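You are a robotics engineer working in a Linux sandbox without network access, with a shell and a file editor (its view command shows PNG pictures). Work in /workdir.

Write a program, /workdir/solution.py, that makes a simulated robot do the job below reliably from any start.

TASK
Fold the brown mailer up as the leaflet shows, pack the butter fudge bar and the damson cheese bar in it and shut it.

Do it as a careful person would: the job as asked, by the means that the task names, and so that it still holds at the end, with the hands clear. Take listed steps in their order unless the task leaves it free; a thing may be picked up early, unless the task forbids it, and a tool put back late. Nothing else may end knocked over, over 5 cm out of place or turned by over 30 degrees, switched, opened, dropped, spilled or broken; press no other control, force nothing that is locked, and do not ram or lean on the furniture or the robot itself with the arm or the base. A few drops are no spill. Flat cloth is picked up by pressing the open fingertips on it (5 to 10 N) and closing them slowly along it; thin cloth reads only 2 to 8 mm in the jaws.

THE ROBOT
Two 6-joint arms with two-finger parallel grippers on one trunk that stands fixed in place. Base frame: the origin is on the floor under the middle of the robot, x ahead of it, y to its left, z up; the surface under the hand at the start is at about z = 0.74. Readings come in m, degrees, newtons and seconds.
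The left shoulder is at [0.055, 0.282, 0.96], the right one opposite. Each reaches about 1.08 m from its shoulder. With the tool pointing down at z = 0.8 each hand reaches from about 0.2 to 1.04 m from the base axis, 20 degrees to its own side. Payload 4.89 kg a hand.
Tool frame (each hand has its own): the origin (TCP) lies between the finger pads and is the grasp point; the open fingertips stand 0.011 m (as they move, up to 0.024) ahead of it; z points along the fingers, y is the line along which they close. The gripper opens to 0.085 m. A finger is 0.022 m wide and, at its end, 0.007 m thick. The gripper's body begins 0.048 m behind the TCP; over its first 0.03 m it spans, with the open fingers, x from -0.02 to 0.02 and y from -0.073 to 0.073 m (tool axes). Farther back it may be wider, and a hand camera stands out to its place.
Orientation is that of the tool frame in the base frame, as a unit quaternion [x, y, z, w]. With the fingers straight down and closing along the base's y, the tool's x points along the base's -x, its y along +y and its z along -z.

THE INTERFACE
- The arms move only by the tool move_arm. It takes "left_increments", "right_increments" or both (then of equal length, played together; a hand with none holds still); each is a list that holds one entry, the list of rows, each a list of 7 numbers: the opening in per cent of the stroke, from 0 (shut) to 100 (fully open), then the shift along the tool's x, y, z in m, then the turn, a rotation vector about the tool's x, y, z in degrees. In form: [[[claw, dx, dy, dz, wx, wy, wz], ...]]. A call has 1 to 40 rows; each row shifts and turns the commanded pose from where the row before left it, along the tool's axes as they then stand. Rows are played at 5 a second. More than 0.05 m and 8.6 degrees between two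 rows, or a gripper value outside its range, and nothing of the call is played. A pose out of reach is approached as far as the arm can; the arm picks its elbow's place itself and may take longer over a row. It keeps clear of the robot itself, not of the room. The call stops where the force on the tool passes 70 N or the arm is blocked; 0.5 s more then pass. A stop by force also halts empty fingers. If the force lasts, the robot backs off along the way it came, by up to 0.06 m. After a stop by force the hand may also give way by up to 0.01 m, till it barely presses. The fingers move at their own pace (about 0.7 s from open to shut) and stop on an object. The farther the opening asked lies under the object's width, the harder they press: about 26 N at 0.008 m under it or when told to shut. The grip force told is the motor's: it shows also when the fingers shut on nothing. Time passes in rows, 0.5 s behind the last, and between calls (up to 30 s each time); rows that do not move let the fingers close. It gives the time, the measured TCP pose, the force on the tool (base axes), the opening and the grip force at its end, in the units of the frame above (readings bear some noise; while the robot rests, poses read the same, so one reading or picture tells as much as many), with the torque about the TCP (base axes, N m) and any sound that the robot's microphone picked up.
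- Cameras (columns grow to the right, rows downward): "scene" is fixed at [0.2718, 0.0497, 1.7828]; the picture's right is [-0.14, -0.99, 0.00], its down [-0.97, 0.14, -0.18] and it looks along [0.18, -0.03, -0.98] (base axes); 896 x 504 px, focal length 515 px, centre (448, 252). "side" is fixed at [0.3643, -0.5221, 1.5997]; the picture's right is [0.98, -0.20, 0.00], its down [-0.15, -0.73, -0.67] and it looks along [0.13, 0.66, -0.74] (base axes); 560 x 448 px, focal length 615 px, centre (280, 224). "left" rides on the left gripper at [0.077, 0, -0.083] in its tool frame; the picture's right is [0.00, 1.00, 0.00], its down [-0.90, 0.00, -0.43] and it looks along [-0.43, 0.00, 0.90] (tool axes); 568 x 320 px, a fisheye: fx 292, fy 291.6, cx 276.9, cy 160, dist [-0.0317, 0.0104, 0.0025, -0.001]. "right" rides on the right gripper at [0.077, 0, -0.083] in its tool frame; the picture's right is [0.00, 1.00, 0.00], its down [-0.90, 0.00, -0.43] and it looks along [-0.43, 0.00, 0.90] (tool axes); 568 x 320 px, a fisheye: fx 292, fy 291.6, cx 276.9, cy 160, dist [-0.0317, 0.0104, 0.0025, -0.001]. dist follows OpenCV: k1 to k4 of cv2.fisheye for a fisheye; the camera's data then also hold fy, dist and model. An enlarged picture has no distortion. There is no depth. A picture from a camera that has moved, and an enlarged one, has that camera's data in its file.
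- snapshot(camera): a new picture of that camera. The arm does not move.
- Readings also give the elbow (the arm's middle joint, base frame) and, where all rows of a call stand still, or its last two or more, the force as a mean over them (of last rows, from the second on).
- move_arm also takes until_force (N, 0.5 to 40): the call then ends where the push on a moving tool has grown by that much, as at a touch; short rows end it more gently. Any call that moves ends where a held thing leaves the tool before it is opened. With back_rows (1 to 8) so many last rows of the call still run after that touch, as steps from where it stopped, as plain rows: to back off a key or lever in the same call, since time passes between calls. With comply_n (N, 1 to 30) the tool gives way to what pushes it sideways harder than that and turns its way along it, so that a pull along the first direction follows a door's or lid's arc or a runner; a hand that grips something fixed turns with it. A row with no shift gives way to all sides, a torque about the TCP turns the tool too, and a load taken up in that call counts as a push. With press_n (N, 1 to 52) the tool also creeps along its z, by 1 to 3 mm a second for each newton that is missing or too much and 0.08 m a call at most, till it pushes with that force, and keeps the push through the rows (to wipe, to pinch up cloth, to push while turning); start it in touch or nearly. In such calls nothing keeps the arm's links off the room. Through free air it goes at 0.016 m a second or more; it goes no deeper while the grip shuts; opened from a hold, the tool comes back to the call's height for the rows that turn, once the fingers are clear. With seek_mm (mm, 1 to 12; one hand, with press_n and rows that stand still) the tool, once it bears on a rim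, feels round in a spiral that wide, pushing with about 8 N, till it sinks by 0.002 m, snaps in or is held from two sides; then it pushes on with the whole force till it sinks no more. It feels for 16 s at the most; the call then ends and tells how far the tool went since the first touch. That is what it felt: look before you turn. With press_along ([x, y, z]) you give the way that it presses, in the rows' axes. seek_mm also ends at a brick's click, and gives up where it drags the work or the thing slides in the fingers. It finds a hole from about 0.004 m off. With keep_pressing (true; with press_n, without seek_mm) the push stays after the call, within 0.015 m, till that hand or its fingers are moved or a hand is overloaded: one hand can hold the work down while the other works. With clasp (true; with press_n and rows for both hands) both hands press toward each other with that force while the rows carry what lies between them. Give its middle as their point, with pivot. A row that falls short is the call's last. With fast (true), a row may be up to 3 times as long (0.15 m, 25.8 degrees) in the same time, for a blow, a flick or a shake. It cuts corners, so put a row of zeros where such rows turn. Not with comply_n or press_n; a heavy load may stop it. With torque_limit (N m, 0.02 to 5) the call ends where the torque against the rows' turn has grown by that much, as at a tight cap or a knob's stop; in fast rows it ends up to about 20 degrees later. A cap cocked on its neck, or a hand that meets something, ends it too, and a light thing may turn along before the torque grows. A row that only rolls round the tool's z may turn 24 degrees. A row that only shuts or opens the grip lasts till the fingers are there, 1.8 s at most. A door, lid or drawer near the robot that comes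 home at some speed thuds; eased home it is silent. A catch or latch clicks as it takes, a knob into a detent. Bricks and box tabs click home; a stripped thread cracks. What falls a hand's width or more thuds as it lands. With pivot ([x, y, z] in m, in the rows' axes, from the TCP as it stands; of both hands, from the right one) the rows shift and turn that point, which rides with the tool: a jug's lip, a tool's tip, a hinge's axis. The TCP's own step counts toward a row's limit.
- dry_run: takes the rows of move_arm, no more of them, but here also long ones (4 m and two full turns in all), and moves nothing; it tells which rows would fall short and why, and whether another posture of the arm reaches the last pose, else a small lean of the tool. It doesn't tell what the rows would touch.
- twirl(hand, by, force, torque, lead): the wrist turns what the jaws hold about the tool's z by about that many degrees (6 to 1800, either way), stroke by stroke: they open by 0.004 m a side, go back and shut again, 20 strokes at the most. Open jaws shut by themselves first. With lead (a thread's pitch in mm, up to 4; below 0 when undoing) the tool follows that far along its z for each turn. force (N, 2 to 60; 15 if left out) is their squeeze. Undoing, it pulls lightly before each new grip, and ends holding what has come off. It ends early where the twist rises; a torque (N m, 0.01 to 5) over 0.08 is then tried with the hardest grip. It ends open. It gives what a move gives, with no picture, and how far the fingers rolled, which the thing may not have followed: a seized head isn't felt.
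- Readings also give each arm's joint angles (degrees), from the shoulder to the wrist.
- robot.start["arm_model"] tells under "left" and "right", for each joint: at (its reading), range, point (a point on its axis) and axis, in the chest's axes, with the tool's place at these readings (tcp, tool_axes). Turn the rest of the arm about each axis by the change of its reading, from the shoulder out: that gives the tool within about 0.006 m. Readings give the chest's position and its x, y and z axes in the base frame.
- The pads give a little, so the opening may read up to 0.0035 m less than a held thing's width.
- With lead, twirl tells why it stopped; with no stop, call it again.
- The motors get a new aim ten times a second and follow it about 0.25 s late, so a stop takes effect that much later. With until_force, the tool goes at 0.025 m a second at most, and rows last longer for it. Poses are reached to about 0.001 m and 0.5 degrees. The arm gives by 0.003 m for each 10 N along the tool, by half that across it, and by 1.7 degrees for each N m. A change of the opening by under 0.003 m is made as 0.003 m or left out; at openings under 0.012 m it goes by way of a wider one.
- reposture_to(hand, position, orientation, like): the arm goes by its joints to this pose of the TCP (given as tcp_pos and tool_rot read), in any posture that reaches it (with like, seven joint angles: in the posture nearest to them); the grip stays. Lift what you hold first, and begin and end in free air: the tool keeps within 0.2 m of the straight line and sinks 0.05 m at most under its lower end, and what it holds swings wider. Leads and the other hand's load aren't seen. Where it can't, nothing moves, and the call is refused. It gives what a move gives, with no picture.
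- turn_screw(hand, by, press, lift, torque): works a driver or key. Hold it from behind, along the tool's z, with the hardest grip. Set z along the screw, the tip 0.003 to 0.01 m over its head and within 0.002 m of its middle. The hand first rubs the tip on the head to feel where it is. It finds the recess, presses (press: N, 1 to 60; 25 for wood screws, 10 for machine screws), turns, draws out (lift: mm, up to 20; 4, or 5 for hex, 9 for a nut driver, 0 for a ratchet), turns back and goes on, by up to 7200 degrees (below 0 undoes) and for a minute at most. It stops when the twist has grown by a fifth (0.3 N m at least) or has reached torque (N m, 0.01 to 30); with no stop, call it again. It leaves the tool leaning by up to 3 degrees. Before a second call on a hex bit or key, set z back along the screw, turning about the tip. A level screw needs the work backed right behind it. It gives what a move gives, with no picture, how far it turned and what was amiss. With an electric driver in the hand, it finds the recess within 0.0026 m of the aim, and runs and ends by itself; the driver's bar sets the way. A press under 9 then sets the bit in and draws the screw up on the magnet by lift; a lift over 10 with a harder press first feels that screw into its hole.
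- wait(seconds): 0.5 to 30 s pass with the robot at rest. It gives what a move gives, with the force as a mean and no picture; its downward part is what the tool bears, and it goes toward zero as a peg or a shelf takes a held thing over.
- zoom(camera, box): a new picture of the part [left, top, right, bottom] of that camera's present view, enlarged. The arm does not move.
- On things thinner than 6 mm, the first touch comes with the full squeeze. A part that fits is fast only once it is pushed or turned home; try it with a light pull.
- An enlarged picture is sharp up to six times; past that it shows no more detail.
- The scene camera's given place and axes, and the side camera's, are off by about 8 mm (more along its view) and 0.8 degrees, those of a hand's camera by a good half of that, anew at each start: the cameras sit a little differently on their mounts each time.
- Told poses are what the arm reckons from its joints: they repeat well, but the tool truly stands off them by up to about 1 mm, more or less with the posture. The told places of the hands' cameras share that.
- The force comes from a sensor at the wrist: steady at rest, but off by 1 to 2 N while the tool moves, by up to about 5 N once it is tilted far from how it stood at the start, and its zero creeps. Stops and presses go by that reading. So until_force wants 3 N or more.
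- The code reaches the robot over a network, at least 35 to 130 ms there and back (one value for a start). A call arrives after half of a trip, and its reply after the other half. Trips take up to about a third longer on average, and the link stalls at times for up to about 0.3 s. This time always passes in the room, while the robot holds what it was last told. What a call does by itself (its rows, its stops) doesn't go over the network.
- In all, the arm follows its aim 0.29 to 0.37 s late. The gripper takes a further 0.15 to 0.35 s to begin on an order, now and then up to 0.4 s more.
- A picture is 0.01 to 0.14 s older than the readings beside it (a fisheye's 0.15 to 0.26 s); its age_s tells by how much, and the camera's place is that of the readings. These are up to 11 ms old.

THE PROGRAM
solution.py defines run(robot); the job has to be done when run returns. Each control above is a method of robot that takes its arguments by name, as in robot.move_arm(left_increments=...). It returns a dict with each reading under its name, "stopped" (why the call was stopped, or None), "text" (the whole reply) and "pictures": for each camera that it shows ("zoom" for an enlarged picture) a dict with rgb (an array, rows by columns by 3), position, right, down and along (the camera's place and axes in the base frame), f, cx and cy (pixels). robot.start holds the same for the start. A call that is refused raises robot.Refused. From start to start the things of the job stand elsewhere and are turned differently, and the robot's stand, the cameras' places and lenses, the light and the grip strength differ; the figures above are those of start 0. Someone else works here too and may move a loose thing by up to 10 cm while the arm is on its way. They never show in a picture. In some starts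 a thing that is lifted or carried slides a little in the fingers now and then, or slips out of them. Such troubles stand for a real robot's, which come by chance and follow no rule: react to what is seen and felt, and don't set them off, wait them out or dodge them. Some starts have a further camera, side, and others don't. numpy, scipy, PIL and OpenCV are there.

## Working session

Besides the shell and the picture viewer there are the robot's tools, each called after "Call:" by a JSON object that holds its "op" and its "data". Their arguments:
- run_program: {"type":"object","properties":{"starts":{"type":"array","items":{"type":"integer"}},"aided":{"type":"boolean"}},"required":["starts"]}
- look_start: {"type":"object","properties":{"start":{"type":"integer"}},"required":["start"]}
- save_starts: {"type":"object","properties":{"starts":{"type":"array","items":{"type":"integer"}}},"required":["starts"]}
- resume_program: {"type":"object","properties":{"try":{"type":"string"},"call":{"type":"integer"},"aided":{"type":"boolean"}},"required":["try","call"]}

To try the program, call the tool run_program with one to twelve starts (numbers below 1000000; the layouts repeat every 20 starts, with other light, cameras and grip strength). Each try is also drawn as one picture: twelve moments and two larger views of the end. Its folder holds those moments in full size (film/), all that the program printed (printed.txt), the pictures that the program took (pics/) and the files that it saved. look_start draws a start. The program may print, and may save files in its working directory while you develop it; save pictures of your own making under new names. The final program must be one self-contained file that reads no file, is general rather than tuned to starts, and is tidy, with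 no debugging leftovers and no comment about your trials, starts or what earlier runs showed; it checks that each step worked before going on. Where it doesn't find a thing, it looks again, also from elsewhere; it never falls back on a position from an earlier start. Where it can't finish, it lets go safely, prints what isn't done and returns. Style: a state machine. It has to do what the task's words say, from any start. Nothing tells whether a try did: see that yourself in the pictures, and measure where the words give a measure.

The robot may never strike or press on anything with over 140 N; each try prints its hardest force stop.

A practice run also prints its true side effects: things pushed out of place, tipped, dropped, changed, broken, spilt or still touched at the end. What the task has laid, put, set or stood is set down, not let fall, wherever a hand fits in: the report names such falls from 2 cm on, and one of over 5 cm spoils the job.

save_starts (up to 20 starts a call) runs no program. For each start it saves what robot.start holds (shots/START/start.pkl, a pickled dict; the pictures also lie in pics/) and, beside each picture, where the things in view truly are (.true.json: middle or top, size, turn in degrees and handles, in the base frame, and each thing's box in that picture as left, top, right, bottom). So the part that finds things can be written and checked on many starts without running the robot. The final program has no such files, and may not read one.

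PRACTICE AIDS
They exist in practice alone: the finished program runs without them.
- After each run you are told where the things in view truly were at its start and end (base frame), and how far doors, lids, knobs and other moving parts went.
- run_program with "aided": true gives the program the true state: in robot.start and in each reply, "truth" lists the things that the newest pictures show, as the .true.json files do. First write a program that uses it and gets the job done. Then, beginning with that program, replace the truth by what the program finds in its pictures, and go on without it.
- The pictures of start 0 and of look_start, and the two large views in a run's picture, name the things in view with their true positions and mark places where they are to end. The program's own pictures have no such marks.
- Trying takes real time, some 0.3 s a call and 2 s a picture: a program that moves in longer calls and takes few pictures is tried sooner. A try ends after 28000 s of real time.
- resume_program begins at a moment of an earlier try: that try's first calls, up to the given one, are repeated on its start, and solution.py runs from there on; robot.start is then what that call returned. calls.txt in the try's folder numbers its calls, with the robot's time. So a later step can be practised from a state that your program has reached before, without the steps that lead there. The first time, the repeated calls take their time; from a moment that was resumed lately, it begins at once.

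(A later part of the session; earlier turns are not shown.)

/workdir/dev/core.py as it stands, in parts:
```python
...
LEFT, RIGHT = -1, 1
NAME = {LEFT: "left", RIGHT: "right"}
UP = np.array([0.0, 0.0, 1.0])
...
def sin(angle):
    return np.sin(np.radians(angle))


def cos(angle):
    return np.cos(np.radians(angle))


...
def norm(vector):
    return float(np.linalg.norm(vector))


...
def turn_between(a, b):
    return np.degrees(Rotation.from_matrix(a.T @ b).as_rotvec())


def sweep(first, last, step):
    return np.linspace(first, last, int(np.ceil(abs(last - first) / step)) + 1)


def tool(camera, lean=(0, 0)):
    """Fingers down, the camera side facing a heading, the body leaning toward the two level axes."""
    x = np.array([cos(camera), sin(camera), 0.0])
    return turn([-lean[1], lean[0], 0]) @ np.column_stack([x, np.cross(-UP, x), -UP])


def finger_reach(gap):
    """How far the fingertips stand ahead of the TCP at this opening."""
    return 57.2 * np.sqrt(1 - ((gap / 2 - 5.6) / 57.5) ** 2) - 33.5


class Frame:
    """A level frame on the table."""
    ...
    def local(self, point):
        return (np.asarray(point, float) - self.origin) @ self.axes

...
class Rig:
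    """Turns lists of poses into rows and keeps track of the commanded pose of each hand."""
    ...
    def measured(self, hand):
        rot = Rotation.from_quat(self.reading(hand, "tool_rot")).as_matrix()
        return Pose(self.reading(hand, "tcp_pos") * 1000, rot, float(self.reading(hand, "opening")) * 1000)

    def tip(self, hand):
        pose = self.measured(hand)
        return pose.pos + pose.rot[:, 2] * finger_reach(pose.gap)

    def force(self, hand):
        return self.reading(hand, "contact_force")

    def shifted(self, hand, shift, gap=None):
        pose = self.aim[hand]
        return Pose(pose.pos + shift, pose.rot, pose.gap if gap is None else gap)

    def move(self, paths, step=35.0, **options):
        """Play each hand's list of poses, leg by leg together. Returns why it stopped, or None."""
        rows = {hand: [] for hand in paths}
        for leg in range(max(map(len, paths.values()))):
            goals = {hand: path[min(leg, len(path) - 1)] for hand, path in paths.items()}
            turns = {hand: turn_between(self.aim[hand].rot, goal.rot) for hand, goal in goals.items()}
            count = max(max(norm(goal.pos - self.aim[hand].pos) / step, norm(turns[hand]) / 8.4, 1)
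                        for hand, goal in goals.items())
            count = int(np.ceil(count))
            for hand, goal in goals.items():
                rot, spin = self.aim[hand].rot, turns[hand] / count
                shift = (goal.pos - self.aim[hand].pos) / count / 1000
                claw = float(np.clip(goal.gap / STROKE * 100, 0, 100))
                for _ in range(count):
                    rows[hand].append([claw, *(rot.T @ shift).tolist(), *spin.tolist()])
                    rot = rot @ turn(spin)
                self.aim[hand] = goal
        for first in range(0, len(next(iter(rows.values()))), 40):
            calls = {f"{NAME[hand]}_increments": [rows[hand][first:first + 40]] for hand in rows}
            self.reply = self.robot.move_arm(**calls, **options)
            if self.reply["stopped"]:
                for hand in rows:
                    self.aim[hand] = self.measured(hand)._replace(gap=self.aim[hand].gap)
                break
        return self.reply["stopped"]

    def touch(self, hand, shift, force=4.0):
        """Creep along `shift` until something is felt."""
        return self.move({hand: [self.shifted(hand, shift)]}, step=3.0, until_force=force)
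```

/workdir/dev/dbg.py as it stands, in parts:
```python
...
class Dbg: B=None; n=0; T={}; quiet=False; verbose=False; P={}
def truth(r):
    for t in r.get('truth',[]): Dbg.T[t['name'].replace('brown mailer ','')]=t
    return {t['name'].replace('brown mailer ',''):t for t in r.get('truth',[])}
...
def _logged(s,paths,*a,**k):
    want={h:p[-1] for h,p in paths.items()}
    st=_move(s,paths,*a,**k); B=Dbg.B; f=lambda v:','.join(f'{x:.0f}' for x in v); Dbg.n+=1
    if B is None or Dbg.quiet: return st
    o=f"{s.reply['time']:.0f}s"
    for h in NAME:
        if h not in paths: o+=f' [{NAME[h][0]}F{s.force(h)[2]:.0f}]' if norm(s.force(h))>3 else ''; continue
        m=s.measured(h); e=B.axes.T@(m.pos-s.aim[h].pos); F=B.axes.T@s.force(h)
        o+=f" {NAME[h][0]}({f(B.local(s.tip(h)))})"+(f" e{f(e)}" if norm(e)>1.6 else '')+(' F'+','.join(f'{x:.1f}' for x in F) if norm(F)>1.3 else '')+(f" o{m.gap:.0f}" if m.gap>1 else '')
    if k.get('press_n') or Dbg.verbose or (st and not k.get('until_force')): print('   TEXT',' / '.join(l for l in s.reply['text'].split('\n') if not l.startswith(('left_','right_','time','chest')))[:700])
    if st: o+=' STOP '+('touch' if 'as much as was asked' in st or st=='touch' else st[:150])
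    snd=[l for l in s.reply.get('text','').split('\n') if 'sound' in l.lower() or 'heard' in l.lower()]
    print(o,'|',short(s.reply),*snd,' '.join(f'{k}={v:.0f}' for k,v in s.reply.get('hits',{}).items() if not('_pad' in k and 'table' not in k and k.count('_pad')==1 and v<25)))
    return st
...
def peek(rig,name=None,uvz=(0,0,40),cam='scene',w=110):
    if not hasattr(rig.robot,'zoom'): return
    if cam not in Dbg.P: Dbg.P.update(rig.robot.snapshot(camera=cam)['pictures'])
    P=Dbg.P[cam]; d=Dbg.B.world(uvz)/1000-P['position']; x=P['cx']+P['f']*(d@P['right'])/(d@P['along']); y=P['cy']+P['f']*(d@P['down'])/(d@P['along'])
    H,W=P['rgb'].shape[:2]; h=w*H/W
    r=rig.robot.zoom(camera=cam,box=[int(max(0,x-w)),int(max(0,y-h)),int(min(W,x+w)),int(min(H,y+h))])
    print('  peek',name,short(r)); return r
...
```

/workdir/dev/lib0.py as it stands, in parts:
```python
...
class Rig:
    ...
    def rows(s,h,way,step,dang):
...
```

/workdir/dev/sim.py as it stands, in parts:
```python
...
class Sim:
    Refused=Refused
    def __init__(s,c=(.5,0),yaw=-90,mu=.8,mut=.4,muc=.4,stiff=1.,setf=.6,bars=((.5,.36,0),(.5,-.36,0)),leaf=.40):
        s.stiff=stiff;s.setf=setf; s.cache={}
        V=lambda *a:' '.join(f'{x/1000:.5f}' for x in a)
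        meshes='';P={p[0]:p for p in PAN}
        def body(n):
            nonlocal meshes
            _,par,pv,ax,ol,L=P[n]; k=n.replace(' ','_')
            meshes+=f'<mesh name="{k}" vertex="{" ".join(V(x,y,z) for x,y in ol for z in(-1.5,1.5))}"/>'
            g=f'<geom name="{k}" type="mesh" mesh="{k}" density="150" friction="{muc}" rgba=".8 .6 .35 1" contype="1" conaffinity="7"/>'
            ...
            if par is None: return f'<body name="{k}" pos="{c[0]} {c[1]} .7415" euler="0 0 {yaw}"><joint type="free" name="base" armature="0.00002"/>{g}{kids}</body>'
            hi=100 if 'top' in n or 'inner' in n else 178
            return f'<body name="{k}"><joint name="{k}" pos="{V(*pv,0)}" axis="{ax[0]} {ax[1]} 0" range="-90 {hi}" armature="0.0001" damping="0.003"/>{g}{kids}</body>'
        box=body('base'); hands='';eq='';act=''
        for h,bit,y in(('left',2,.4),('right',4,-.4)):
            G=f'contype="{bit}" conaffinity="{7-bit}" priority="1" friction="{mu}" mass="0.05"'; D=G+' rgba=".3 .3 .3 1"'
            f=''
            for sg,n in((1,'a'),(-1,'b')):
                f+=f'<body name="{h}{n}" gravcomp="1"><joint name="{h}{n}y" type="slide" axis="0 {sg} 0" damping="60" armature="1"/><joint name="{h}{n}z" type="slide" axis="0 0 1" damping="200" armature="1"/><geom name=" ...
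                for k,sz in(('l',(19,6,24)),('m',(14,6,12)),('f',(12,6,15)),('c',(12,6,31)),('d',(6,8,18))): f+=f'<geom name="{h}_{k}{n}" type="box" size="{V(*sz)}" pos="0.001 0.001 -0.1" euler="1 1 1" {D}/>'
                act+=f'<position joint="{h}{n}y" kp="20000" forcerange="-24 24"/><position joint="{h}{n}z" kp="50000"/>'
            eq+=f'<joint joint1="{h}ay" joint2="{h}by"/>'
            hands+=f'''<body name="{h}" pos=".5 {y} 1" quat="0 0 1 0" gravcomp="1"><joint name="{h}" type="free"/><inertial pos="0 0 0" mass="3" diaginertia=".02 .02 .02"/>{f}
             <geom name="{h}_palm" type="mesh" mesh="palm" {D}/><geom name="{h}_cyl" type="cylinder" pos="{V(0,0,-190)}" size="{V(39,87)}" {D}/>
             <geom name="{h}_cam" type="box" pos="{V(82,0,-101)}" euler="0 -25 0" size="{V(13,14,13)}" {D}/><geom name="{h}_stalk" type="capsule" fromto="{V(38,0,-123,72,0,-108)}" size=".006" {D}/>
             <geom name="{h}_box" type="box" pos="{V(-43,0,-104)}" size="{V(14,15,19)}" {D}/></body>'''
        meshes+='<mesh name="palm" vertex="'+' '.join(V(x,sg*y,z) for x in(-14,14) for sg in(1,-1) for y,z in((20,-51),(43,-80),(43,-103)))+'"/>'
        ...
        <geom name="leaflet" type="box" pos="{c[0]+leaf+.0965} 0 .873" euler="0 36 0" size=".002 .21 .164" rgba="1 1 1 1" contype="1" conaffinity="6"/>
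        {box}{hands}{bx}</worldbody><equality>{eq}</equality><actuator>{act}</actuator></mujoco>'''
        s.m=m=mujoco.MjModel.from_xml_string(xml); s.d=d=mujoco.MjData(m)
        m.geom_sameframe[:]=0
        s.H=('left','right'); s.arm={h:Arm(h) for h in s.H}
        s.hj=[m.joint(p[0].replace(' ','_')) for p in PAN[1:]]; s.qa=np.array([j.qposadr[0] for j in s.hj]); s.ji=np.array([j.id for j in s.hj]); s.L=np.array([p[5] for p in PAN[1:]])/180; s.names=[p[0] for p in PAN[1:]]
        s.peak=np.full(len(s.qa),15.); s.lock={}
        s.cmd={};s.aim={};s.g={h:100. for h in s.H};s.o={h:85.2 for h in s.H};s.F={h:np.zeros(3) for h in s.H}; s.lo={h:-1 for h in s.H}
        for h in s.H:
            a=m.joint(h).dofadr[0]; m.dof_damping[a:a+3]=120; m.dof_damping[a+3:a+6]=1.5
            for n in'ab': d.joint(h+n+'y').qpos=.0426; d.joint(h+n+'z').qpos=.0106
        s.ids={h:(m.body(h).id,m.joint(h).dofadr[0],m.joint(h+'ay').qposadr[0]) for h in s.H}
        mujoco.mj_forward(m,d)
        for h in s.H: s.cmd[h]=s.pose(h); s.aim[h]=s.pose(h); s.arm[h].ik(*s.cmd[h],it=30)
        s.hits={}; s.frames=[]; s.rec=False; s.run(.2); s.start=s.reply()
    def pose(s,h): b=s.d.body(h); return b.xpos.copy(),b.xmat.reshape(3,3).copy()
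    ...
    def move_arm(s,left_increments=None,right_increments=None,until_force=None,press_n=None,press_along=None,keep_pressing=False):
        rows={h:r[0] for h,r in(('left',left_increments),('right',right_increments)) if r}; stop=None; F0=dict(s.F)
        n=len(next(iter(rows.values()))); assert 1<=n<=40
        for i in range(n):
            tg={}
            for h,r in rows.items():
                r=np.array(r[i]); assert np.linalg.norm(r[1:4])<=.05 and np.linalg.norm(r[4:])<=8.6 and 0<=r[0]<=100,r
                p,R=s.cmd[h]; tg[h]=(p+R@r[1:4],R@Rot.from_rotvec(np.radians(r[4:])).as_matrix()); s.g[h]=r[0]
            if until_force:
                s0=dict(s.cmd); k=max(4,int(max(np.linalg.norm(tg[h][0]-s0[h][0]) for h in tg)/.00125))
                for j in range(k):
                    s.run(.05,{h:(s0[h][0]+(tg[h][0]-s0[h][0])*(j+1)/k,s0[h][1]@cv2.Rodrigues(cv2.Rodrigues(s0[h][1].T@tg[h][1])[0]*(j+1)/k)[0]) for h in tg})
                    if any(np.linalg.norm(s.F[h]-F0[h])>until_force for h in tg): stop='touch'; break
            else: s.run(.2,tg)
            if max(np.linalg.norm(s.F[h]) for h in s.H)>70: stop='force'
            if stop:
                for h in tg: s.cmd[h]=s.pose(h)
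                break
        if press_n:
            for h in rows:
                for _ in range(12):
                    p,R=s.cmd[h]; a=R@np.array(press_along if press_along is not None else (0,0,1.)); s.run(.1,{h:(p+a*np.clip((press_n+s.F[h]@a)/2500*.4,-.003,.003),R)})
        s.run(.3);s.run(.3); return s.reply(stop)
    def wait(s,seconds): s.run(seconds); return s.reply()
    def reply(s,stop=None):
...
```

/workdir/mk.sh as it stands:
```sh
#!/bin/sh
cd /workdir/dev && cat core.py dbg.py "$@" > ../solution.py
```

```bash
cd /workdir
python3 - <<'EOF'
s=open('/workdir/dev/core.py').read()
s=s.replace("""                for hand in rows:
                    self.aim[hand] = self.measured(hand)._replace(gap=self.aim[hand].gap)
                break
        return self.reply["stopped"]
""","""                break
        for hand in NAME:
            now, aim = self.measured(hand), self.aim[hand]
            astray = norm(now.pos - aim.pos) > 3.0 + norm(self.force(hand)) or norm(turn_between(now.rot, aim.rot)) > 5
            if self.reply["stopped"] or astray:
                self.aim[hand] = now._replace(gap=aim.gap)
        return self.reply["stopped"]
""")
open('/workdir/dev/core.py','w').write(s)
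s=open('/workdir/dev/dbg.py').read()
s=s.replace("if k.get('press_n') or Dbg.verbose","if Dbg.verbose")
open('/workdir/dev/dbg.py','w').write(s)
s=open('/workdir/dev/sim.py').read()
s=s.replace("mu=.8,mut=.4","mu=.55,mut=.3").replace("""{G} rgba=".7 .7 .7 1"/><geom""","""{G} rgba=".7 .7 .7 1"/><geom name="{h}_padr{n}" type="box" pos="{V(0,sg*.45,-18.6)}" size="{V(10.5,.55,18.55)}" {G.replace(str(mu),"1.0")} rgba=".2 .2 .2 1"/><geom""")
s=s.replace("for h in tg: s.cmd[h]=s.pose(h)\n","for h in s.H:\n                    if h in tg or not s.keep.get(h): s.cmd[h]=s.pose(h)\n").replace("s.hits={}; s.frames=[]","s.keep={}; s.hits={}; s.frames=[]").replace("        n=len(next(iter(rows.values()))); assert","        for h in rows: s.keep[h]=keep_pressing\n        n=len(next(iter(rows.values()))); assert")
open('/workdir/dev/sim.py','w').write(s)
EOF
cat > dev/e4.py <<'EOF'

FRONT, BACK = -1, 1
def quiet(f):
    def g(*a,**k):
        q=Dbg.quiet; Dbg.quiet=True; r=f(*a,**k); Dbg.quiet=q; return r
    return g
@quiet
def press(rig, hand, box, spot, rot, gap, force=42):
    rig.move({hand:[box.pose((*spot,45),rot,gap),box.pose((*spot,16),rot,gap)]})
    rig.touch(hand,-UP*20,5)
    rig.move({hand:[rig.aim[hand]]*8},press_n=force,press_along=(-rig.aim[hand].rot[2]).tolist(),keep_pressing=True)
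@quiet
def let_go(rig,hand,up=55):
    rig.move({hand:[rig.shifted(hand,UP*up)]})
def padrot(end,lean=6): return tool(0,(0,end*lean))
def pad(B,end,p,lean=6,gap=60): return B.pose(p,padrot(end,lean),gap,(0,-end*gap/2,0))
@quiet
def engage(rig,hand,B,end,edge,u,push):
    V=B.axes[:,1]*end
    rig.move({hand:[pad(B,end,(u,end*(edge+7),30)),pad(B,end,(u,end*(edge+7),7))]})
    rig.touch(hand,-UP*12,3)
    rig.move({hand:[rig.shifted(hand,-V*(7+push/3)+UP*.2)]*3},step=4)
    for _ in range(5):
        miss=push-rig.force(hand)@V
        if abs(miss)<max(.7,push/7): break
        rig.move({hand:[rig.shifted(hand,-V*miss/2.2)]*3})
    off=np.array((0,-end*30,finger_reach(60)))
    m,a=rig.measured(hand),rig.aim[hand]
    return B.local(m.pos+m.rot@off),B.local(a.pos+a.rot@off)
def run(robot):
    rig=Rig(robot); Dbg.P=robot.start['pictures']; B=Dbg.B=Frame(483,-24,-85)
    H=tool(180,(-20,0)); u=25
    rig.move({LEFT:[B.pose((-30,45,110),H,85)],RIGHT:[pad(B,FRONT,(60,-160,110))]})
    press(rig,LEFT,B,(-30,52),H,85,48)
    peek(rig,'a',(0,-100,0),w=50)
    m,a=engage(rig,RIGHT,B,FRONT,126,u,10); print(m,a)
    h=-m[1]-67; r=-a[1]-h
    rig.move({RIGHT:[pad(B,FRONT,(u,-h-r*cos(t),a[2]+r*sin(t))) for t in sweep(0,62,4)[1:]]})
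    rig.move({RIGHT:[pad(B,FRONT,(u,-h-r*cos(t),a[2]+r*sin(t))) for t,r in((58,70),(40,78))]+[B.pose((u,-150,50),tool(-90)),B.pose((u,-140,8),tool(-90))]})
    D=tool(-90)
    def fo(a):
        r=50; return B.pose((u,-h-r*cos(a)-1.5*sin(a),1.5+r*sin(a)-1.5*cos(a)),D,0,(-11,0,0))
    rig.move({RIGHT:[B.pose((u,-h-65*cos(a)-11,max(8,65*sin(a)-18)),D) for a in sweep(25,90,8)]})
    for a0,a1 in((90,115),(115,125),(125,132),(132,140),(140,150),(150,160),(160,170),(170,180)):
        rig.move({RIGHT:[fo(a) for a in sweep(a0,a1,6)[1:]]+[fo(a1)]*2})
        if norm(rig.force(RIGHT))>30: break
    peek(rig,'e',(0,-30,30),cam='side',w=80)
    rig.move({RIGHT:[fo(a) for a in sweep(a1,50,8)[1:]]})
    rig.move({RIGHT:[B.pose((u,-120,120),D),pad(B,BACK,(220,0,130)),pad(B,BACK,(150,310,130))]})
    let_go(rig,LEFT); press(rig,LEFT,B,(-30,8),H,85)
    peek(rig,'f',(0,120,0),w=80)
    m,a=engage(rig,RIGHT,B,BACK,303,u,3); print(m,a)
    h=m[1]-244; r=a[1]-h
    for a0,a1 in((0,8),(8,16),(16,24),(24,34),(34,46)):
        rig.move({RIGHT:[pad(B,BACK,(u,h+(r-min(t,24)/10)*cos(t),a[2]+(r-min(t,24)/10)*sin(t))) for t in sweep(a0,a1,2.5)[1:]]})
    rig.move({RIGHT:[pad(B,BACK,(u,h+q*cos(t),a[2]+q*sin(t))) for t,q in((40,243),(30,248),(20,254),(8,256))]})
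EOF
python3 -c "
import sys; sys.path.insert(0,'dev'); import loc; loc.go('e4.py',(.483,-.024),-85,stiff=1.3)" | cut -c1-170; ./mk.sh e4.py
```

```text
3s l(-30,45,110) o85 r(60,-130,113) o60 |  @0,-0,1 y0 
[  25.1 -125.5    0.9] [  25.  -121.5    0.8]
19s [lF49] r(25,-62,62) e0,-3,2 F0.3,-8.5,6.2 o61 | FW60 @0,1,1 y0 
22s [lF49] r(25,-140,8) | FW27 @0,1,1 y0 
25s [lF49] r(25,-71,47) e0,-2,-0 F0.2,-4.0,0.0 | FW90 @0,1,1 y0 
27s [lF49] r(25,-52,47) e0,-2,-0 F0.0,-5.8,-0.2 | FW112 @0,1,1 y0 
28s [lF49] r(25,-45,44) e0,-2,1 F0.0,-6.1,1.9 | FW122 @0,1,1 y0 front_wall|left_cb=1
30s [lF49] r(25,-44,44) e0,-6,4 F0.2,-16.0,10.2 | FW122 @0,1,1 y0 front_wall|left_cb=10 front_wall|left_fb=2
31s [lF49] r(25,-43,43) e0,-10,8 F0.8,-25.7,20.6 | FW123 @0,2,1 y0 front_wall|left_fb=9 front_wall|left_cb=14 back_wall|left_pada=27
34s [lF49] r(25,-103,39) | FW65 @0,2,1 y0 front_wall|left_fb=6 front_wall|left_cb=8
39s [lF49] r(150,280,133) o60 | FW65 @0,1,1 y0 
[ 25.  304.4   0.8] [ 25.  303.2   0.8]
54s [lF43] r(25,272,38) e0,2,-0 F0.2,4.1,0.1 o60 | BW4 FW65 L4 TF2 @0,1,1 y0 
55s [lF43] r(25,264,71) e0,2,0 F0.4,4.3,0.3 o60 | BW9 FW65 L9 TF4 @0,1,1 y0 
57s [lF43] r(25,252,102) e0,2,-0 F0.5,3.9,0.3 o60 | BW13 FW64 L13 TF6 @0,1,1 y0 
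58s [lF43] r(25,230,138) o60 | BW3 FW64 @0,1,1 y0 
60s [lF43] r(25,198,177) o60 | BW3 FW65 @0,1,1 y0 
62s [lF43] r(25,284,40) o60 | BW3 FW65 @0,1,1 y0 
```

Call:
{"op": "run_program", "data": {"starts": [11], "aided": true}}

```text
start 11: the program ran to its end; ended at 65 s after 34 calls; force stops 0; side effects: sweet box is still touched; picture: runs/015_start11/film.png
truly, at the start (base frame, m): brown mailer middle [0.483, -0.024, 0.741], turned -85.0 degrees; butter fudge bar middle [0.408, 0.266, 0.75], turned -41.0 degrees; brown mailer inside top [0.487, -0.024, 0.743], turned -85.0 degrees; damson cheese bar middle [0.669, -0.449, 0.75], turned 62.0 degrees; brown mailer left back ear middle [0.563, 0.1, 0.741], turned to 0.0 degrees (shut 90.0, open 0.0); brown mailer left wall top middle [0.468, 0.139, 0.741], turned to 0.0 degrees (shut 90.0, open 0.0); brown mailer left inner wall middle [0.465, 0.175, 0.741], turned to 0.0 degrees (shut 90.0, open 0.0); brown mailer left outer wall middle [0.472, 0.102, 0.741], turned to -0.0 degrees (shut 90.0, open 0.0); brown mailer left lid wing middle [0.656, 0.099, 0.741], turned to 0.0 degrees (shut 90.0, open 0.0); brown mailer left front ear middle [0.382, 0.083, 0.741], turned to -0.0 degrees (shut 90.0, open 0.0); brown mailer back wall middle [0.575, -0.016, 0.741], turned to -0.0 degrees (shut 90.0, open 0.0); brown mailer right inner wall middle [0.502, -0.224, 0.741], turned to 0.0 degrees (shut 90.0, open 0.0); brown mailer lid middle [0.666, -0.008, 0.741], turned to -0.0 degrees (shut 90.0, open 0.0); brown mailer right wall top middle [0.498, -0.188, 0.741], turned to 0.0 degrees (shut 90.0, open 0.0); brown mailer right back ear middle [0.585, -0.132, 0.741], turned to 0.0 degrees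 (shut 90.0, open 0.0); brown mailer front wall middle [0.391, -0.033, 0.741], turned to 0.0 degrees (shut 90.0, open 0.0)
truly, at the end (base frame, m): brown mailer middle [0.484, -0.025, 0.741], turned -85.0 degrees; butter fudge bar middle [0.408, 0.266, 0.75], turned -41.0 degrees; brown mailer inside top [0.488, -0.024, 0.743], turned -85.0 degrees; damson cheese bar middle [0.669, -0.449, 0.75], turned 62.0 degrees; brown mailer tuck flap middle [0.753, 0.001, 0.743], turned to 1.1 degrees (shut 90.0, open 0.0); brown mailer front wall middle [0.414, -0.031, 0.773], turned to 71.1 degrees (shut 90.0, open 0.0); brown mailer back wall middle [0.576, -0.016, 0.741], turned to -0.0 degrees (shut 90.0, open 0.0); brown mailer left outer wall middle [0.472, 0.102, 0.742], turned to 0.1 degrees (shut 90.0, open 0.0); brown mailer left front ear middle [0.404, 0.085, 0.772], turned to 0.0 degrees (shut 90.0, open 0.0); brown mailer lid middle [0.667, -0.008, 0.742], turned to 0.5 degrees (shut 90.0, open 0.0); brown mailer left back ear middle [0.564, 0.1, 0.742], turned to 0.0 degrees (shut 90.0, open 0.0); brown mailer left wall top middle [0.469, 0.139, 0.742], turned to -0.0 degrees (shut 90.0, open 0.0); brown mailer right lid wing middle [0.677, -0.114, 0.742], turned to -0.1 degrees (shut 90.0, open 0.0); leaflet middle [0.913, -0.002, 0.873], turned -86.0 degrees; brown mailer right outer wall middle [0.496, -0.151, 0.742], turned to 0.0 degrees (shut 90.0, open 0.0); brown mailer left inner wall middle [0.465, 0.175, 0.742], turned to -0.0 degrees (shut 90.0, open 0.0)
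truly, parts that move: brown mailer left back ear turns from 90 (shut) to 0 (open) degrees: 0 at the start, 0 to 0 on the way, 0 at the end; brown mailer left wall top turns from 90 (shut) to 0 (open) degrees: 0 at the start, 0 to 0 on the way, -0 at the end; brown mailer left inner wall turns from 90 (shut) to 0 (open) degrees: 0 at the start, 0 to 0 on the way, -0 at the end; brown mailer left outer wall turns from 90 (shut) to 0 (open) degrees: -0 at the start, -0 to 0.1 on the way, 0.1 at the end; brown mailer left lid wing turns from 90 (shut) to 0 (open) degrees: 0 at the start, -0.1 to 0 on the way, -0.1 at the end; brown mailer left front ear turns from 90 (shut) to 0 (open) degrees: -0 at the start, -0 to -0 on the way, 0 at the end; brown mailer back wall turns from 90 (shut) to 0 (open) degrees: -0 at the start, -0 to 12.8 on the way, -0 at the end; brown mailer right inner wall turns from 90 (shut) to 0 (open) degrees: 0 at the start, 0 to 0 on the way, 0 at the end
3s l(-30,45,110) o85 r(60,-131,114) o60 |  @0,0,1 y0 
  peek a  @0,0,1 y0
[  25.5 -124.5    1.2] [  25.1 -121.1    1.4]
19s [lF47] r(25,-59,63) e0,-2,2 F0.9,-7.6,6.4 o62 | FW62 @0,0,1 y0 
23s [lF48] r(25,-140,8) | FW28 @1,-0,1 y0 
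26s [lF47] r(25,-69,47) F-2.1,-4.3,-0.8 | FW93 @1,-0,1 y0 
28s [lF47] r(26,-50,47) F0.3,-4.0,-0.2 | FW116 @1,1,1 y0 
29s [lF47] r(25,-44,45) e0,-3,1 F0.4,-10.7,5.5 | FW122 @1,1,1 y0 
31s [lF47] r(25,-42,44) e0,-5,4 F2.4,-21.0,13.9 | FW125 @1,1,1 y0 
32s [lF48] r(25,-41,43) e0,-9,8 F1.7,-32.8,27.2 | FW126 @1,1,1 y0 
  peek e FW126 @1,1,1 y0
35s [lF50] r(25,-102,38) | FW71 @1,1,1 y0 
41s [lF48] r(152,280,133) e2,-0,-0 o61 | FW71 @1,1,1 y0 
  peek f FW71 @1,1,1 y0
[ 24.6 301.2   1.9] [ 25.4 300.9   1.9]
56s [lF42] r(25,268,38) e-0,0,-2 F-0.5,5.6,-0.5 o61 | BW4 FW71 L5 TF2 @1,1,1 y0 
57s [lF42] r(25,261,71) F-0.9,5.9,0.4 o61 | BW8 FW71 L9 TF4 @1,1,1 y0 
59s [lF42] r(25,248,103) F0.3,3.6,-0.1 o61 | BW13 FW71 L14 TF5 @1,1,1 y0 
61s [lF42] r(25,228,140) o61 | FW71 @1,1,1 y0 
63s [lF41] r(25,195,179) o61 | FW71 @1,1,1 y0 
65s [lF42] r(25,281,40) o61 | FW71 @1,1,1 y0
```

```bash
cd /workdir && ls runs/015_start11/pics/ | head -20
```

```text
000_left.json
000_left.png
000_right.json
000_right.png
000_scene.json
000_scene.png
000_side.json
000_side.png
006_zoom.json
006_zoom.png
022_zoom.json
022_zoom.png
031_zoom.json
031_zoom.png
```

View /workdir/runs/015_start11/film/05.png

```text
The path /workdir/runs/015_start11/film/05.png does not exist. Please provide a valid path.
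```

View /workdir/runs/015_start11/pics/022_zoom.png

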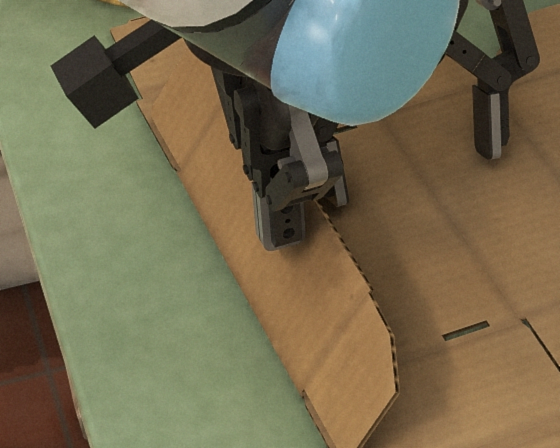

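```bash
cd /workdir && ls runs/015_start11/film
```

```text
00_0s.png
01_6s.png
02_12s.png
03_19s.png
04_26s.png
05_31s.png
06_41s.png
07_47s.png
08_53s.png
09_59s.png
10_65s.png
11_65s.png
```

```bash
cd /workdir && sed -n '14,25p' runs/015_start11/calls.txt | tr '\n' ';'; python3 - <<'EOF'
s=open('dev/e4.py').read()
open('dev/lib1.py','w').write(s[:s.index('def run(robot)')])
open('dev/e5.py','w').write('''
def run(robot):
    rig=Rig(robot); B=Dbg.B=Frame(483,-24,-85)
    H=tool(180,(-20,0)); u=25; h=58.5; D=tool(-90)
    rig.aim[LEFT]=rig.aim[LEFT]._replace(gap=85); rig.aim[RIGHT]=rig.aim[RIGHT]._replace(gap=0)
    def fo(a):
        r=50; return B.pose((u,-h-r*cos(a)-1.5*sin(a),1.5+r*sin(a)-1.5*cos(a)),D,0,(-11,0,0))
    rig.move({RIGHT:[fo(a) for a in sweep(110,60,8)]})
    let_go(rig,LEFT); press(rig,LEFT,B,(-30,100),H,85,48)
    rig.move({RIGHT:[fo(a) for a in sweep(60,110,8)]})
    for a0,a1 in((110,118),(118,122),(122,126),(126,132),(132,140),(140,150),(150,160),(160,170),(170,180)):
        rig.move({RIGHT:[fo(a) for a in sweep(a0,a1,6)[1:]]+[fo(a1)]*2})
        if norm(rig.force(RIGHT))>22: break
    peek(rig,'e',(0,-30,30),cam='side',w=80)
    rig.move({RIGHT:[fo(a) for a in sweep(a1,50,8)[1:]]})
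''')
EOF
./mk.sh lib1.py e5.py
```

```text
14 29.1 s move_arm;15 30.6 s move_arm;16 32.1 s move_arm;17 32.1 s zoom;18 35.2 s move_arm;19 40.7 s move_arm;20 41.7 s move_arm;21 43.0 s move_arm;22 44.6 s move_arm;23 46.9 s move_arm;24 47.0 s zoom;25 48.9 s move_arm;
```

Call:
{"op": "resume_program", "data": {"try": "015_start11", "call": 18, "aided": true}}

```text
start 11: the program ran to its end; ended at 62 s after 17 calls; force stops 0; side effects: sweet box is still touched; sweet box lid is still touched; picture: runs/016_start11/film.png
truly, at the start (base frame, m): brown mailer middle [0.483, -0.024, 0.741], turned -85.0 degrees; butter fudge bar middle [0.408, 0.266, 0.75], turned -41.0 degrees; brown mailer inside top [0.487, -0.024, 0.743], turned -85.0 degrees; damson cheese bar middle [0.669, -0.449, 0.75], turned 62.0 degrees; brown mailer left back ear middle [0.563, 0.1, 0.741], turned to 0.0 degrees (shut 90.0, open 0.0); brown mailer left wall top middle [0.468, 0.139, 0.741], turned to 0.0 degrees (shut 90.0, open 0.0); brown mailer left inner wall middle [0.465, 0.175, 0.741], turned to 0.0 degrees (shut 90.0, open 0.0); brown mailer left outer wall middle [0.472, 0.102, 0.741], turned to -0.0 degrees (shut 90.0, open 0.0); brown mailer left lid wing middle [0.656, 0.099, 0.741], turned to 0.0 degrees (shut 90.0, open 0.0); brown mailer left front ear middle [0.382, 0.083, 0.741], turned to -0.0 degrees (shut 90.0, open 0.0); brown mailer back wall middle [0.575, -0.016, 0.741], turned to -0.0 degrees (shut 90.0, open 0.0); brown mailer right inner wall middle [0.502, -0.224, 0.741], turned to 0.0 degrees (shut 90.0, open 0.0); brown mailer lid middle [0.666, -0.008, 0.741], turned to -0.0 degrees (shut 90.0, open 0.0); brown mailer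 right wall top middle [0.498, -0.188, 0.741], turned to 0.0 degrees (shut 90.0, open 0.0); brown mailer right back ear middle [0.585, -0.132, 0.741], turned to 0.0 degrees (shut 90.0, open 0.0); brown mailer front wall middle [0.391, -0.033, 0.741], turned to 0.0 degrees (shut 90.0, open 0.0)
truly, at the end (base frame, m): brown mailer middle [0.484, -0.024, 0.742], turned -85.0 degrees; butter fudge bar middle [0.408, 0.266, 0.75], turned -41.0 degrees; brown mailer inside top [0.488, -0.024, 0.743], turned -85.0 degrees; damson cheese bar middle [0.669, -0.449, 0.75], turned 62.0 degrees; brown mailer back wall middle [0.576, -0.016, 0.741], turned to -0.0 degrees (shut 90.0, open 0.0); brown mailer front wall middle [0.425, -0.03, 0.775], turned to 90.4 degrees (shut 90.0, open 0.0); brown mailer left back ear middle [0.564, 0.1, 0.742], turned to 0.0 degrees (shut 90.0, open 0.0); brown mailer lid middle [0.667, -0.007, 0.741], turned to 0.0 degrees (shut 90.0, open 0.0); brown mailer right front ear middle [0.419, -0.142, 0.774], turned to -38.2 degrees (shut 90.0, open 0.0); brown mailer left lid wing middle [0.657, 0.099, 0.742], turned to 0.1 degrees (shut 90.0, open 0.0); brown mailer left outer wall middle [0.472, 0.102, 0.742], turned to 0.0 degrees (shut 90.0, open 0.0); brown mailer left front ear middle [0.399, 0.079, 0.774], turned to -38.2 degrees (shut 90.0, open 0.0); brown mailer right back ear middle [0.585, -0.132, 0.742], turned to 0.0 degrees (shut 90.0, open 0.0); brown mailer right outer wall middle [0.496, -0.151, 0.742], turned to -0.0 degrees (shut 90.0, open 0.0); brown mailer right lid wing middle [0.677, -0.114, 0.742], turned to 0.0 degrees (shut 90.0, open 0.0); brown mailer left wall top middle [0.469, 0.139, 0.742], turned to -0.0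 degrees (shut 90.0, open 0.0)
truly, parts that move: brown mailer left back ear turns from 90 (shut) to 0 (open) degrees: 0 at the start, 0 to 0 on the way, 0 at the end; brown mailer left wall top turns from 90 (shut) to 0 (open) degrees: 0 at the start, 0 to 0 on the way, -0 at the end; brown mailer left inner wall turns from 90 (shut) to 0 (open) degrees: 0 at the start, 0 to 0 on the way, -0 at the end; brown mailer left outer wall turns from 90 (shut) to 0 (open) degrees: -0 at the start, -0 to -0 on the way, 0 at the end; brown mailer left lid wing turns from 90 (shut) to 0 (open) degrees: 0 at the start, 0 to 0.1 on the way, 0.1 at the end; brown mailer left front ear turns from 90 (shut) to 0 (open) degrees: -0 at the start, -77.7 to -0 on the way, -38.2 at the end; brown mailer back wall turns from 90 (shut) to 0 (open) degrees: -0 at the start, -0 to -0 on the way, -0 at the end; brown mailer right inner wall turns from 90 (shut) to 0 (open) degrees: 0 at the start, 0 to 0 on the way, 0 at the end
38s [lF50] r(25,-95,45) F0.1,1.5,-0.1 | FW71 @1,1,1 y0 
46s [lF48] r(25,-55,50) F0.8,-2.1,-0.3 | FW108 @0,1,2 y0 
48s [lF48] r(25,-49,47) e-0,-1,1 F-1.9,-2.1,-0.2 | FW116 @0,1,2 y0 
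49s [lF48] r(25,-46,45) F-0.8,-3.1,0.7 | FW120 @0,1,2 y0 
50s [lF48] r(25,-43,44) F-0.7,-2.9,0.4 | FW125 @0,1,2 y0 
52s [lF48] r(25,-38,40) F-0.7,-3.1,0.9 | FW131 @0,1,2 y0 
53s [lF48] r(25,-34,37) e-0,-1,2 F-0.3,-5.1,3.7 | FW138 LFE-6 RFE-6 @0,1,2 y0 
55s [lF48] r(25,-30,32) e-0,-3,4 F-0.1,-8.0,8.5 | FW145 LFE-22 RFE-22 @0,1,1 y0 
56s [lF48] r(25,-25,24) e-0,-2,4 F-0.2,-7.3,9.3 | FW155 LFE-56 RFE-56 @0,1,1 y0 
58s [lF47] r(25,-23,19) e-0,-2,8 F1.2,-11.9,18.9 | FW161 LFE-78 RFE-78 @0,1,1 y0 
  peek e FW161 LFE-78 RFE-78 @0,1,1 y0
62s [lF48] r(25,-104,39) | FW90 LFE-38 RFE-38 @0,1,2 y0
```

```bash
cd /workdir && cat > dev/e5.py <<'EOF'

def run(robot):
    rig=Rig(robot); B=Dbg.B=Frame(483,-24,-85)
    H=tool(180,(-20,0)); u=25; h=58.5; D=tool(-90)
    rig.aim[LEFT]=rig.aim[LEFT]._replace(gap=85); rig.aim[RIGHT]=rig.aim[RIGHT]._replace(gap=0)
    def fo(a):
        r=50; return B.pose((u,-h-r*cos(a)-1.5*sin(a),1.5+r*sin(a)-1.5*cos(a)),D,0,(-11,0,0))
    Dbg.quiet=True
    let_go(rig,LEFT); press(rig,LEFT,B,(-30,100),H,85,48)
    fw=lambda:truth(rig.reply)['front wall']['now']
    def mom():
        F=-B.axes.T@rig.force(RIGHT); p=B.local(rig.tip(RIGHT)); return (F[1]*(p[2]-1.5)-F[2]*(p[1]+11+h))
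    for dwell in (0,0,0,20,0):
        rig.move({RIGHT:[fo(a) for a in sweep(60,126,8)]+[fo(126)]*2}); o=f'peak {fw()} M {mom():.0f}'
        if dwell: rig.reply=robot.wait(seconds=dwell); o+=f' dwell M {mom():.0f}'
        rig.move({RIGHT:[fo(a) for a in sweep(126,100,8)]+[fo(100)]*2}); o+=f' at {fw()} M {mom():.0f}'
        rig.move({RIGHT:[fo(a) for a in sweep(100,55,8)]}); print(o,'rest',fw())
    rig.reply=robot.wait(seconds=20); print(fw())
EOF
./mk.sh lib1.py e5.py
```

```text
(no output)
```

Call:
{"op": "resume_program", "data": {"try": "015_start11", "call": 18, "aided": true}}

```text
start 11: the program ran to its end; ended at 119 s after 21 calls; force stops 0; side effects: sweet box is still touched; sweet box lid is still touched; picture: runs/017_start11/film.png
truly, at the start (base frame, m): brown mailer middle [0.483, -0.024, 0.741], turned -85.0 degrees; butter fudge bar middle [0.408, 0.266, 0.75], turned -41.0 degrees; brown mailer inside top [0.487, -0.024, 0.743], turned -85.0 degrees; damson cheese bar middle [0.669, -0.449, 0.75], turned 62.0 degrees; brown mailer left back ear middle [0.563, 0.1, 0.741], turned to 0.0 degrees (shut 90.0, open 0.0); brown mailer left wall top middle [0.468, 0.139, 0.741], turned to 0.0 degrees (shut 90.0, open 0.0); brown mailer left inner wall middle [0.465, 0.175, 0.741], turned to 0.0 degrees (shut 90.0, open 0.0); brown mailer left outer wall middle [0.472, 0.102, 0.741], turned to -0.0 degrees (shut 90.0, open 0.0); brown mailer left lid wing middle [0.656, 0.099, 0.741], turned to 0.0 degrees (shut 90.0, open 0.0); brown mailer left front ear middle [0.382, 0.083, 0.741], turned to -0.0 degrees (shut 90.0, open 0.0); brown mailer back wall middle [0.575, -0.016, 0.741], turned to -0.0 degrees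 (shut 90.0, open 0.0); brown mailer right inner wall middle [0.502, -0.224, 0.741], turned to 0.0 degrees (shut 90.0, open 0.0); brown mailer lid middle [0.666, -0.008, 0.741], turned to -0.0 degrees (shut 90.0, open 0.0); brown mailer right wall top middle [0.498, -0.188, 0.741], turned to 0.0 degrees (shut 90.0, open 0.0); brown mailer right back ear middle [0.585, -0.132, 0.741], turned to 0.0 degrees (shut 90.0, open 0.0); brown mailer front wall middle [0.391, -0.033, 0.741], turned to 0.0 degrees (shut 90.0, open 0.0)
truly, at the end (base frame, m): brown mailer middle [0.484, -0.024, 0.742], turned -85.0 degrees; butter fudge bar middle [0.408, 0.266, 0.75], turned -41.0 degrees; brown mailer inside top [0.488, -0.024, 0.743], turned -85.0 degrees; damson cheese bar middle [0.669, -0.449, 0.75], turned 62.0 degrees; brown mailer back wall middle [0.576, -0.016, 0.741], turned to -0.0 degrees (shut 90.0, open 0.0); brown mailer front wall middle [0.415, -0.031, 0.773], turned to 72.7 degrees (shut 90.0, open 0.0); brown mailer left back ear middle [0.564, 0.1, 0.742], turned to 0.0 degrees (shut 90.0, open 0.0); brown mailer lid middle [0.667, -0.007, 0.741], turned to 0.0 degrees (shut 90.0, open 0.0); brown mailer right front ear middle [0.426, -0.146, 0.772], turned to -0.0 degrees (shut 90.0, open 0.0); brown mailer left lid wing middle [0.657, 0.099, 0.742], turned to 0.1 degrees (shut 90.0, open 0.0); brown mailer left outer wall middle [0.472, 0.102, 0.742], turned to 0.0 degrees (shut 90.0, open 0.0); brown mailer left front ear middle [0.405, 0.085, 0.772], turned to 0.0 degrees (shut 90.0, open 0.0); brown mailer right back ear middle [0.585, -0.132, 0.742], turned to 0.0 degrees (shut 90.0, open 0.0); brown mailer right outer wall middle [0.496, -0.151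, 0.742], turned to -0.0 degrees (shut 90.0, open 0.0); brown mailer right lid wing middle [0.677, -0.114, 0.742], turned to 0.1 degrees (shut 90.0, open 0.0); brown mailer left wall top middle [0.469, 0.139, 0.742], turned to -0.0 degrees (shut 90.0, open 0.0)
truly, parts that move: brown mailer left back ear turns from 90 (shut) to 0 (open) degrees: 0 at the start, 0 to 0 on the way, 0 at the end; brown mailer left wall top turns from 90 (shut) to 0 (open) degrees: 0 at the start, 0 to 0 on the way, -0 at the end; brown mailer left inner wall turns from 90 (shut) to 0 (open) degrees: 0 at the start, 0 to 0 on the way, -0 at the end; brown mailer left outer wall turns from 90 (shut) to 0 (open) degrees: -0 at the start, -0 to -0 on the way, 0 at the end; brown mailer left lid wing turns from 90 (shut) to 0 (open) degrees: 0 at the start, 0 to 0.1 on the way, 0.1 at the end; brown mailer left front ear turns from 90 (shut) to 0 (open) degrees: -0 at the start, -0 to -0 on the way, 0 at the end; brown mailer back wall turns from 90 (shut) to 0 (open) degrees: -0 at the start, -0 to -0 on the way, -0 at the end; brown mailer right inner wall turns from 90 (shut) to 0 (open) degrees: 0 at the start, 0 to 0 on the way, 0 at the end
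peak 124.9 M 97 at 98.7 M 47 rest 71.8
peak 124.8 M 133 at 98.8 M 51 rest 72.2
peak 125.1 M 107 at 98.8 M 67 rest 72.6
peak 124.6 M 101 dwell M 107 at 98.3 M 51 rest 72.7
peak 124.2 M 166 at 98.2 M 32 rest 72.7
72.7
```

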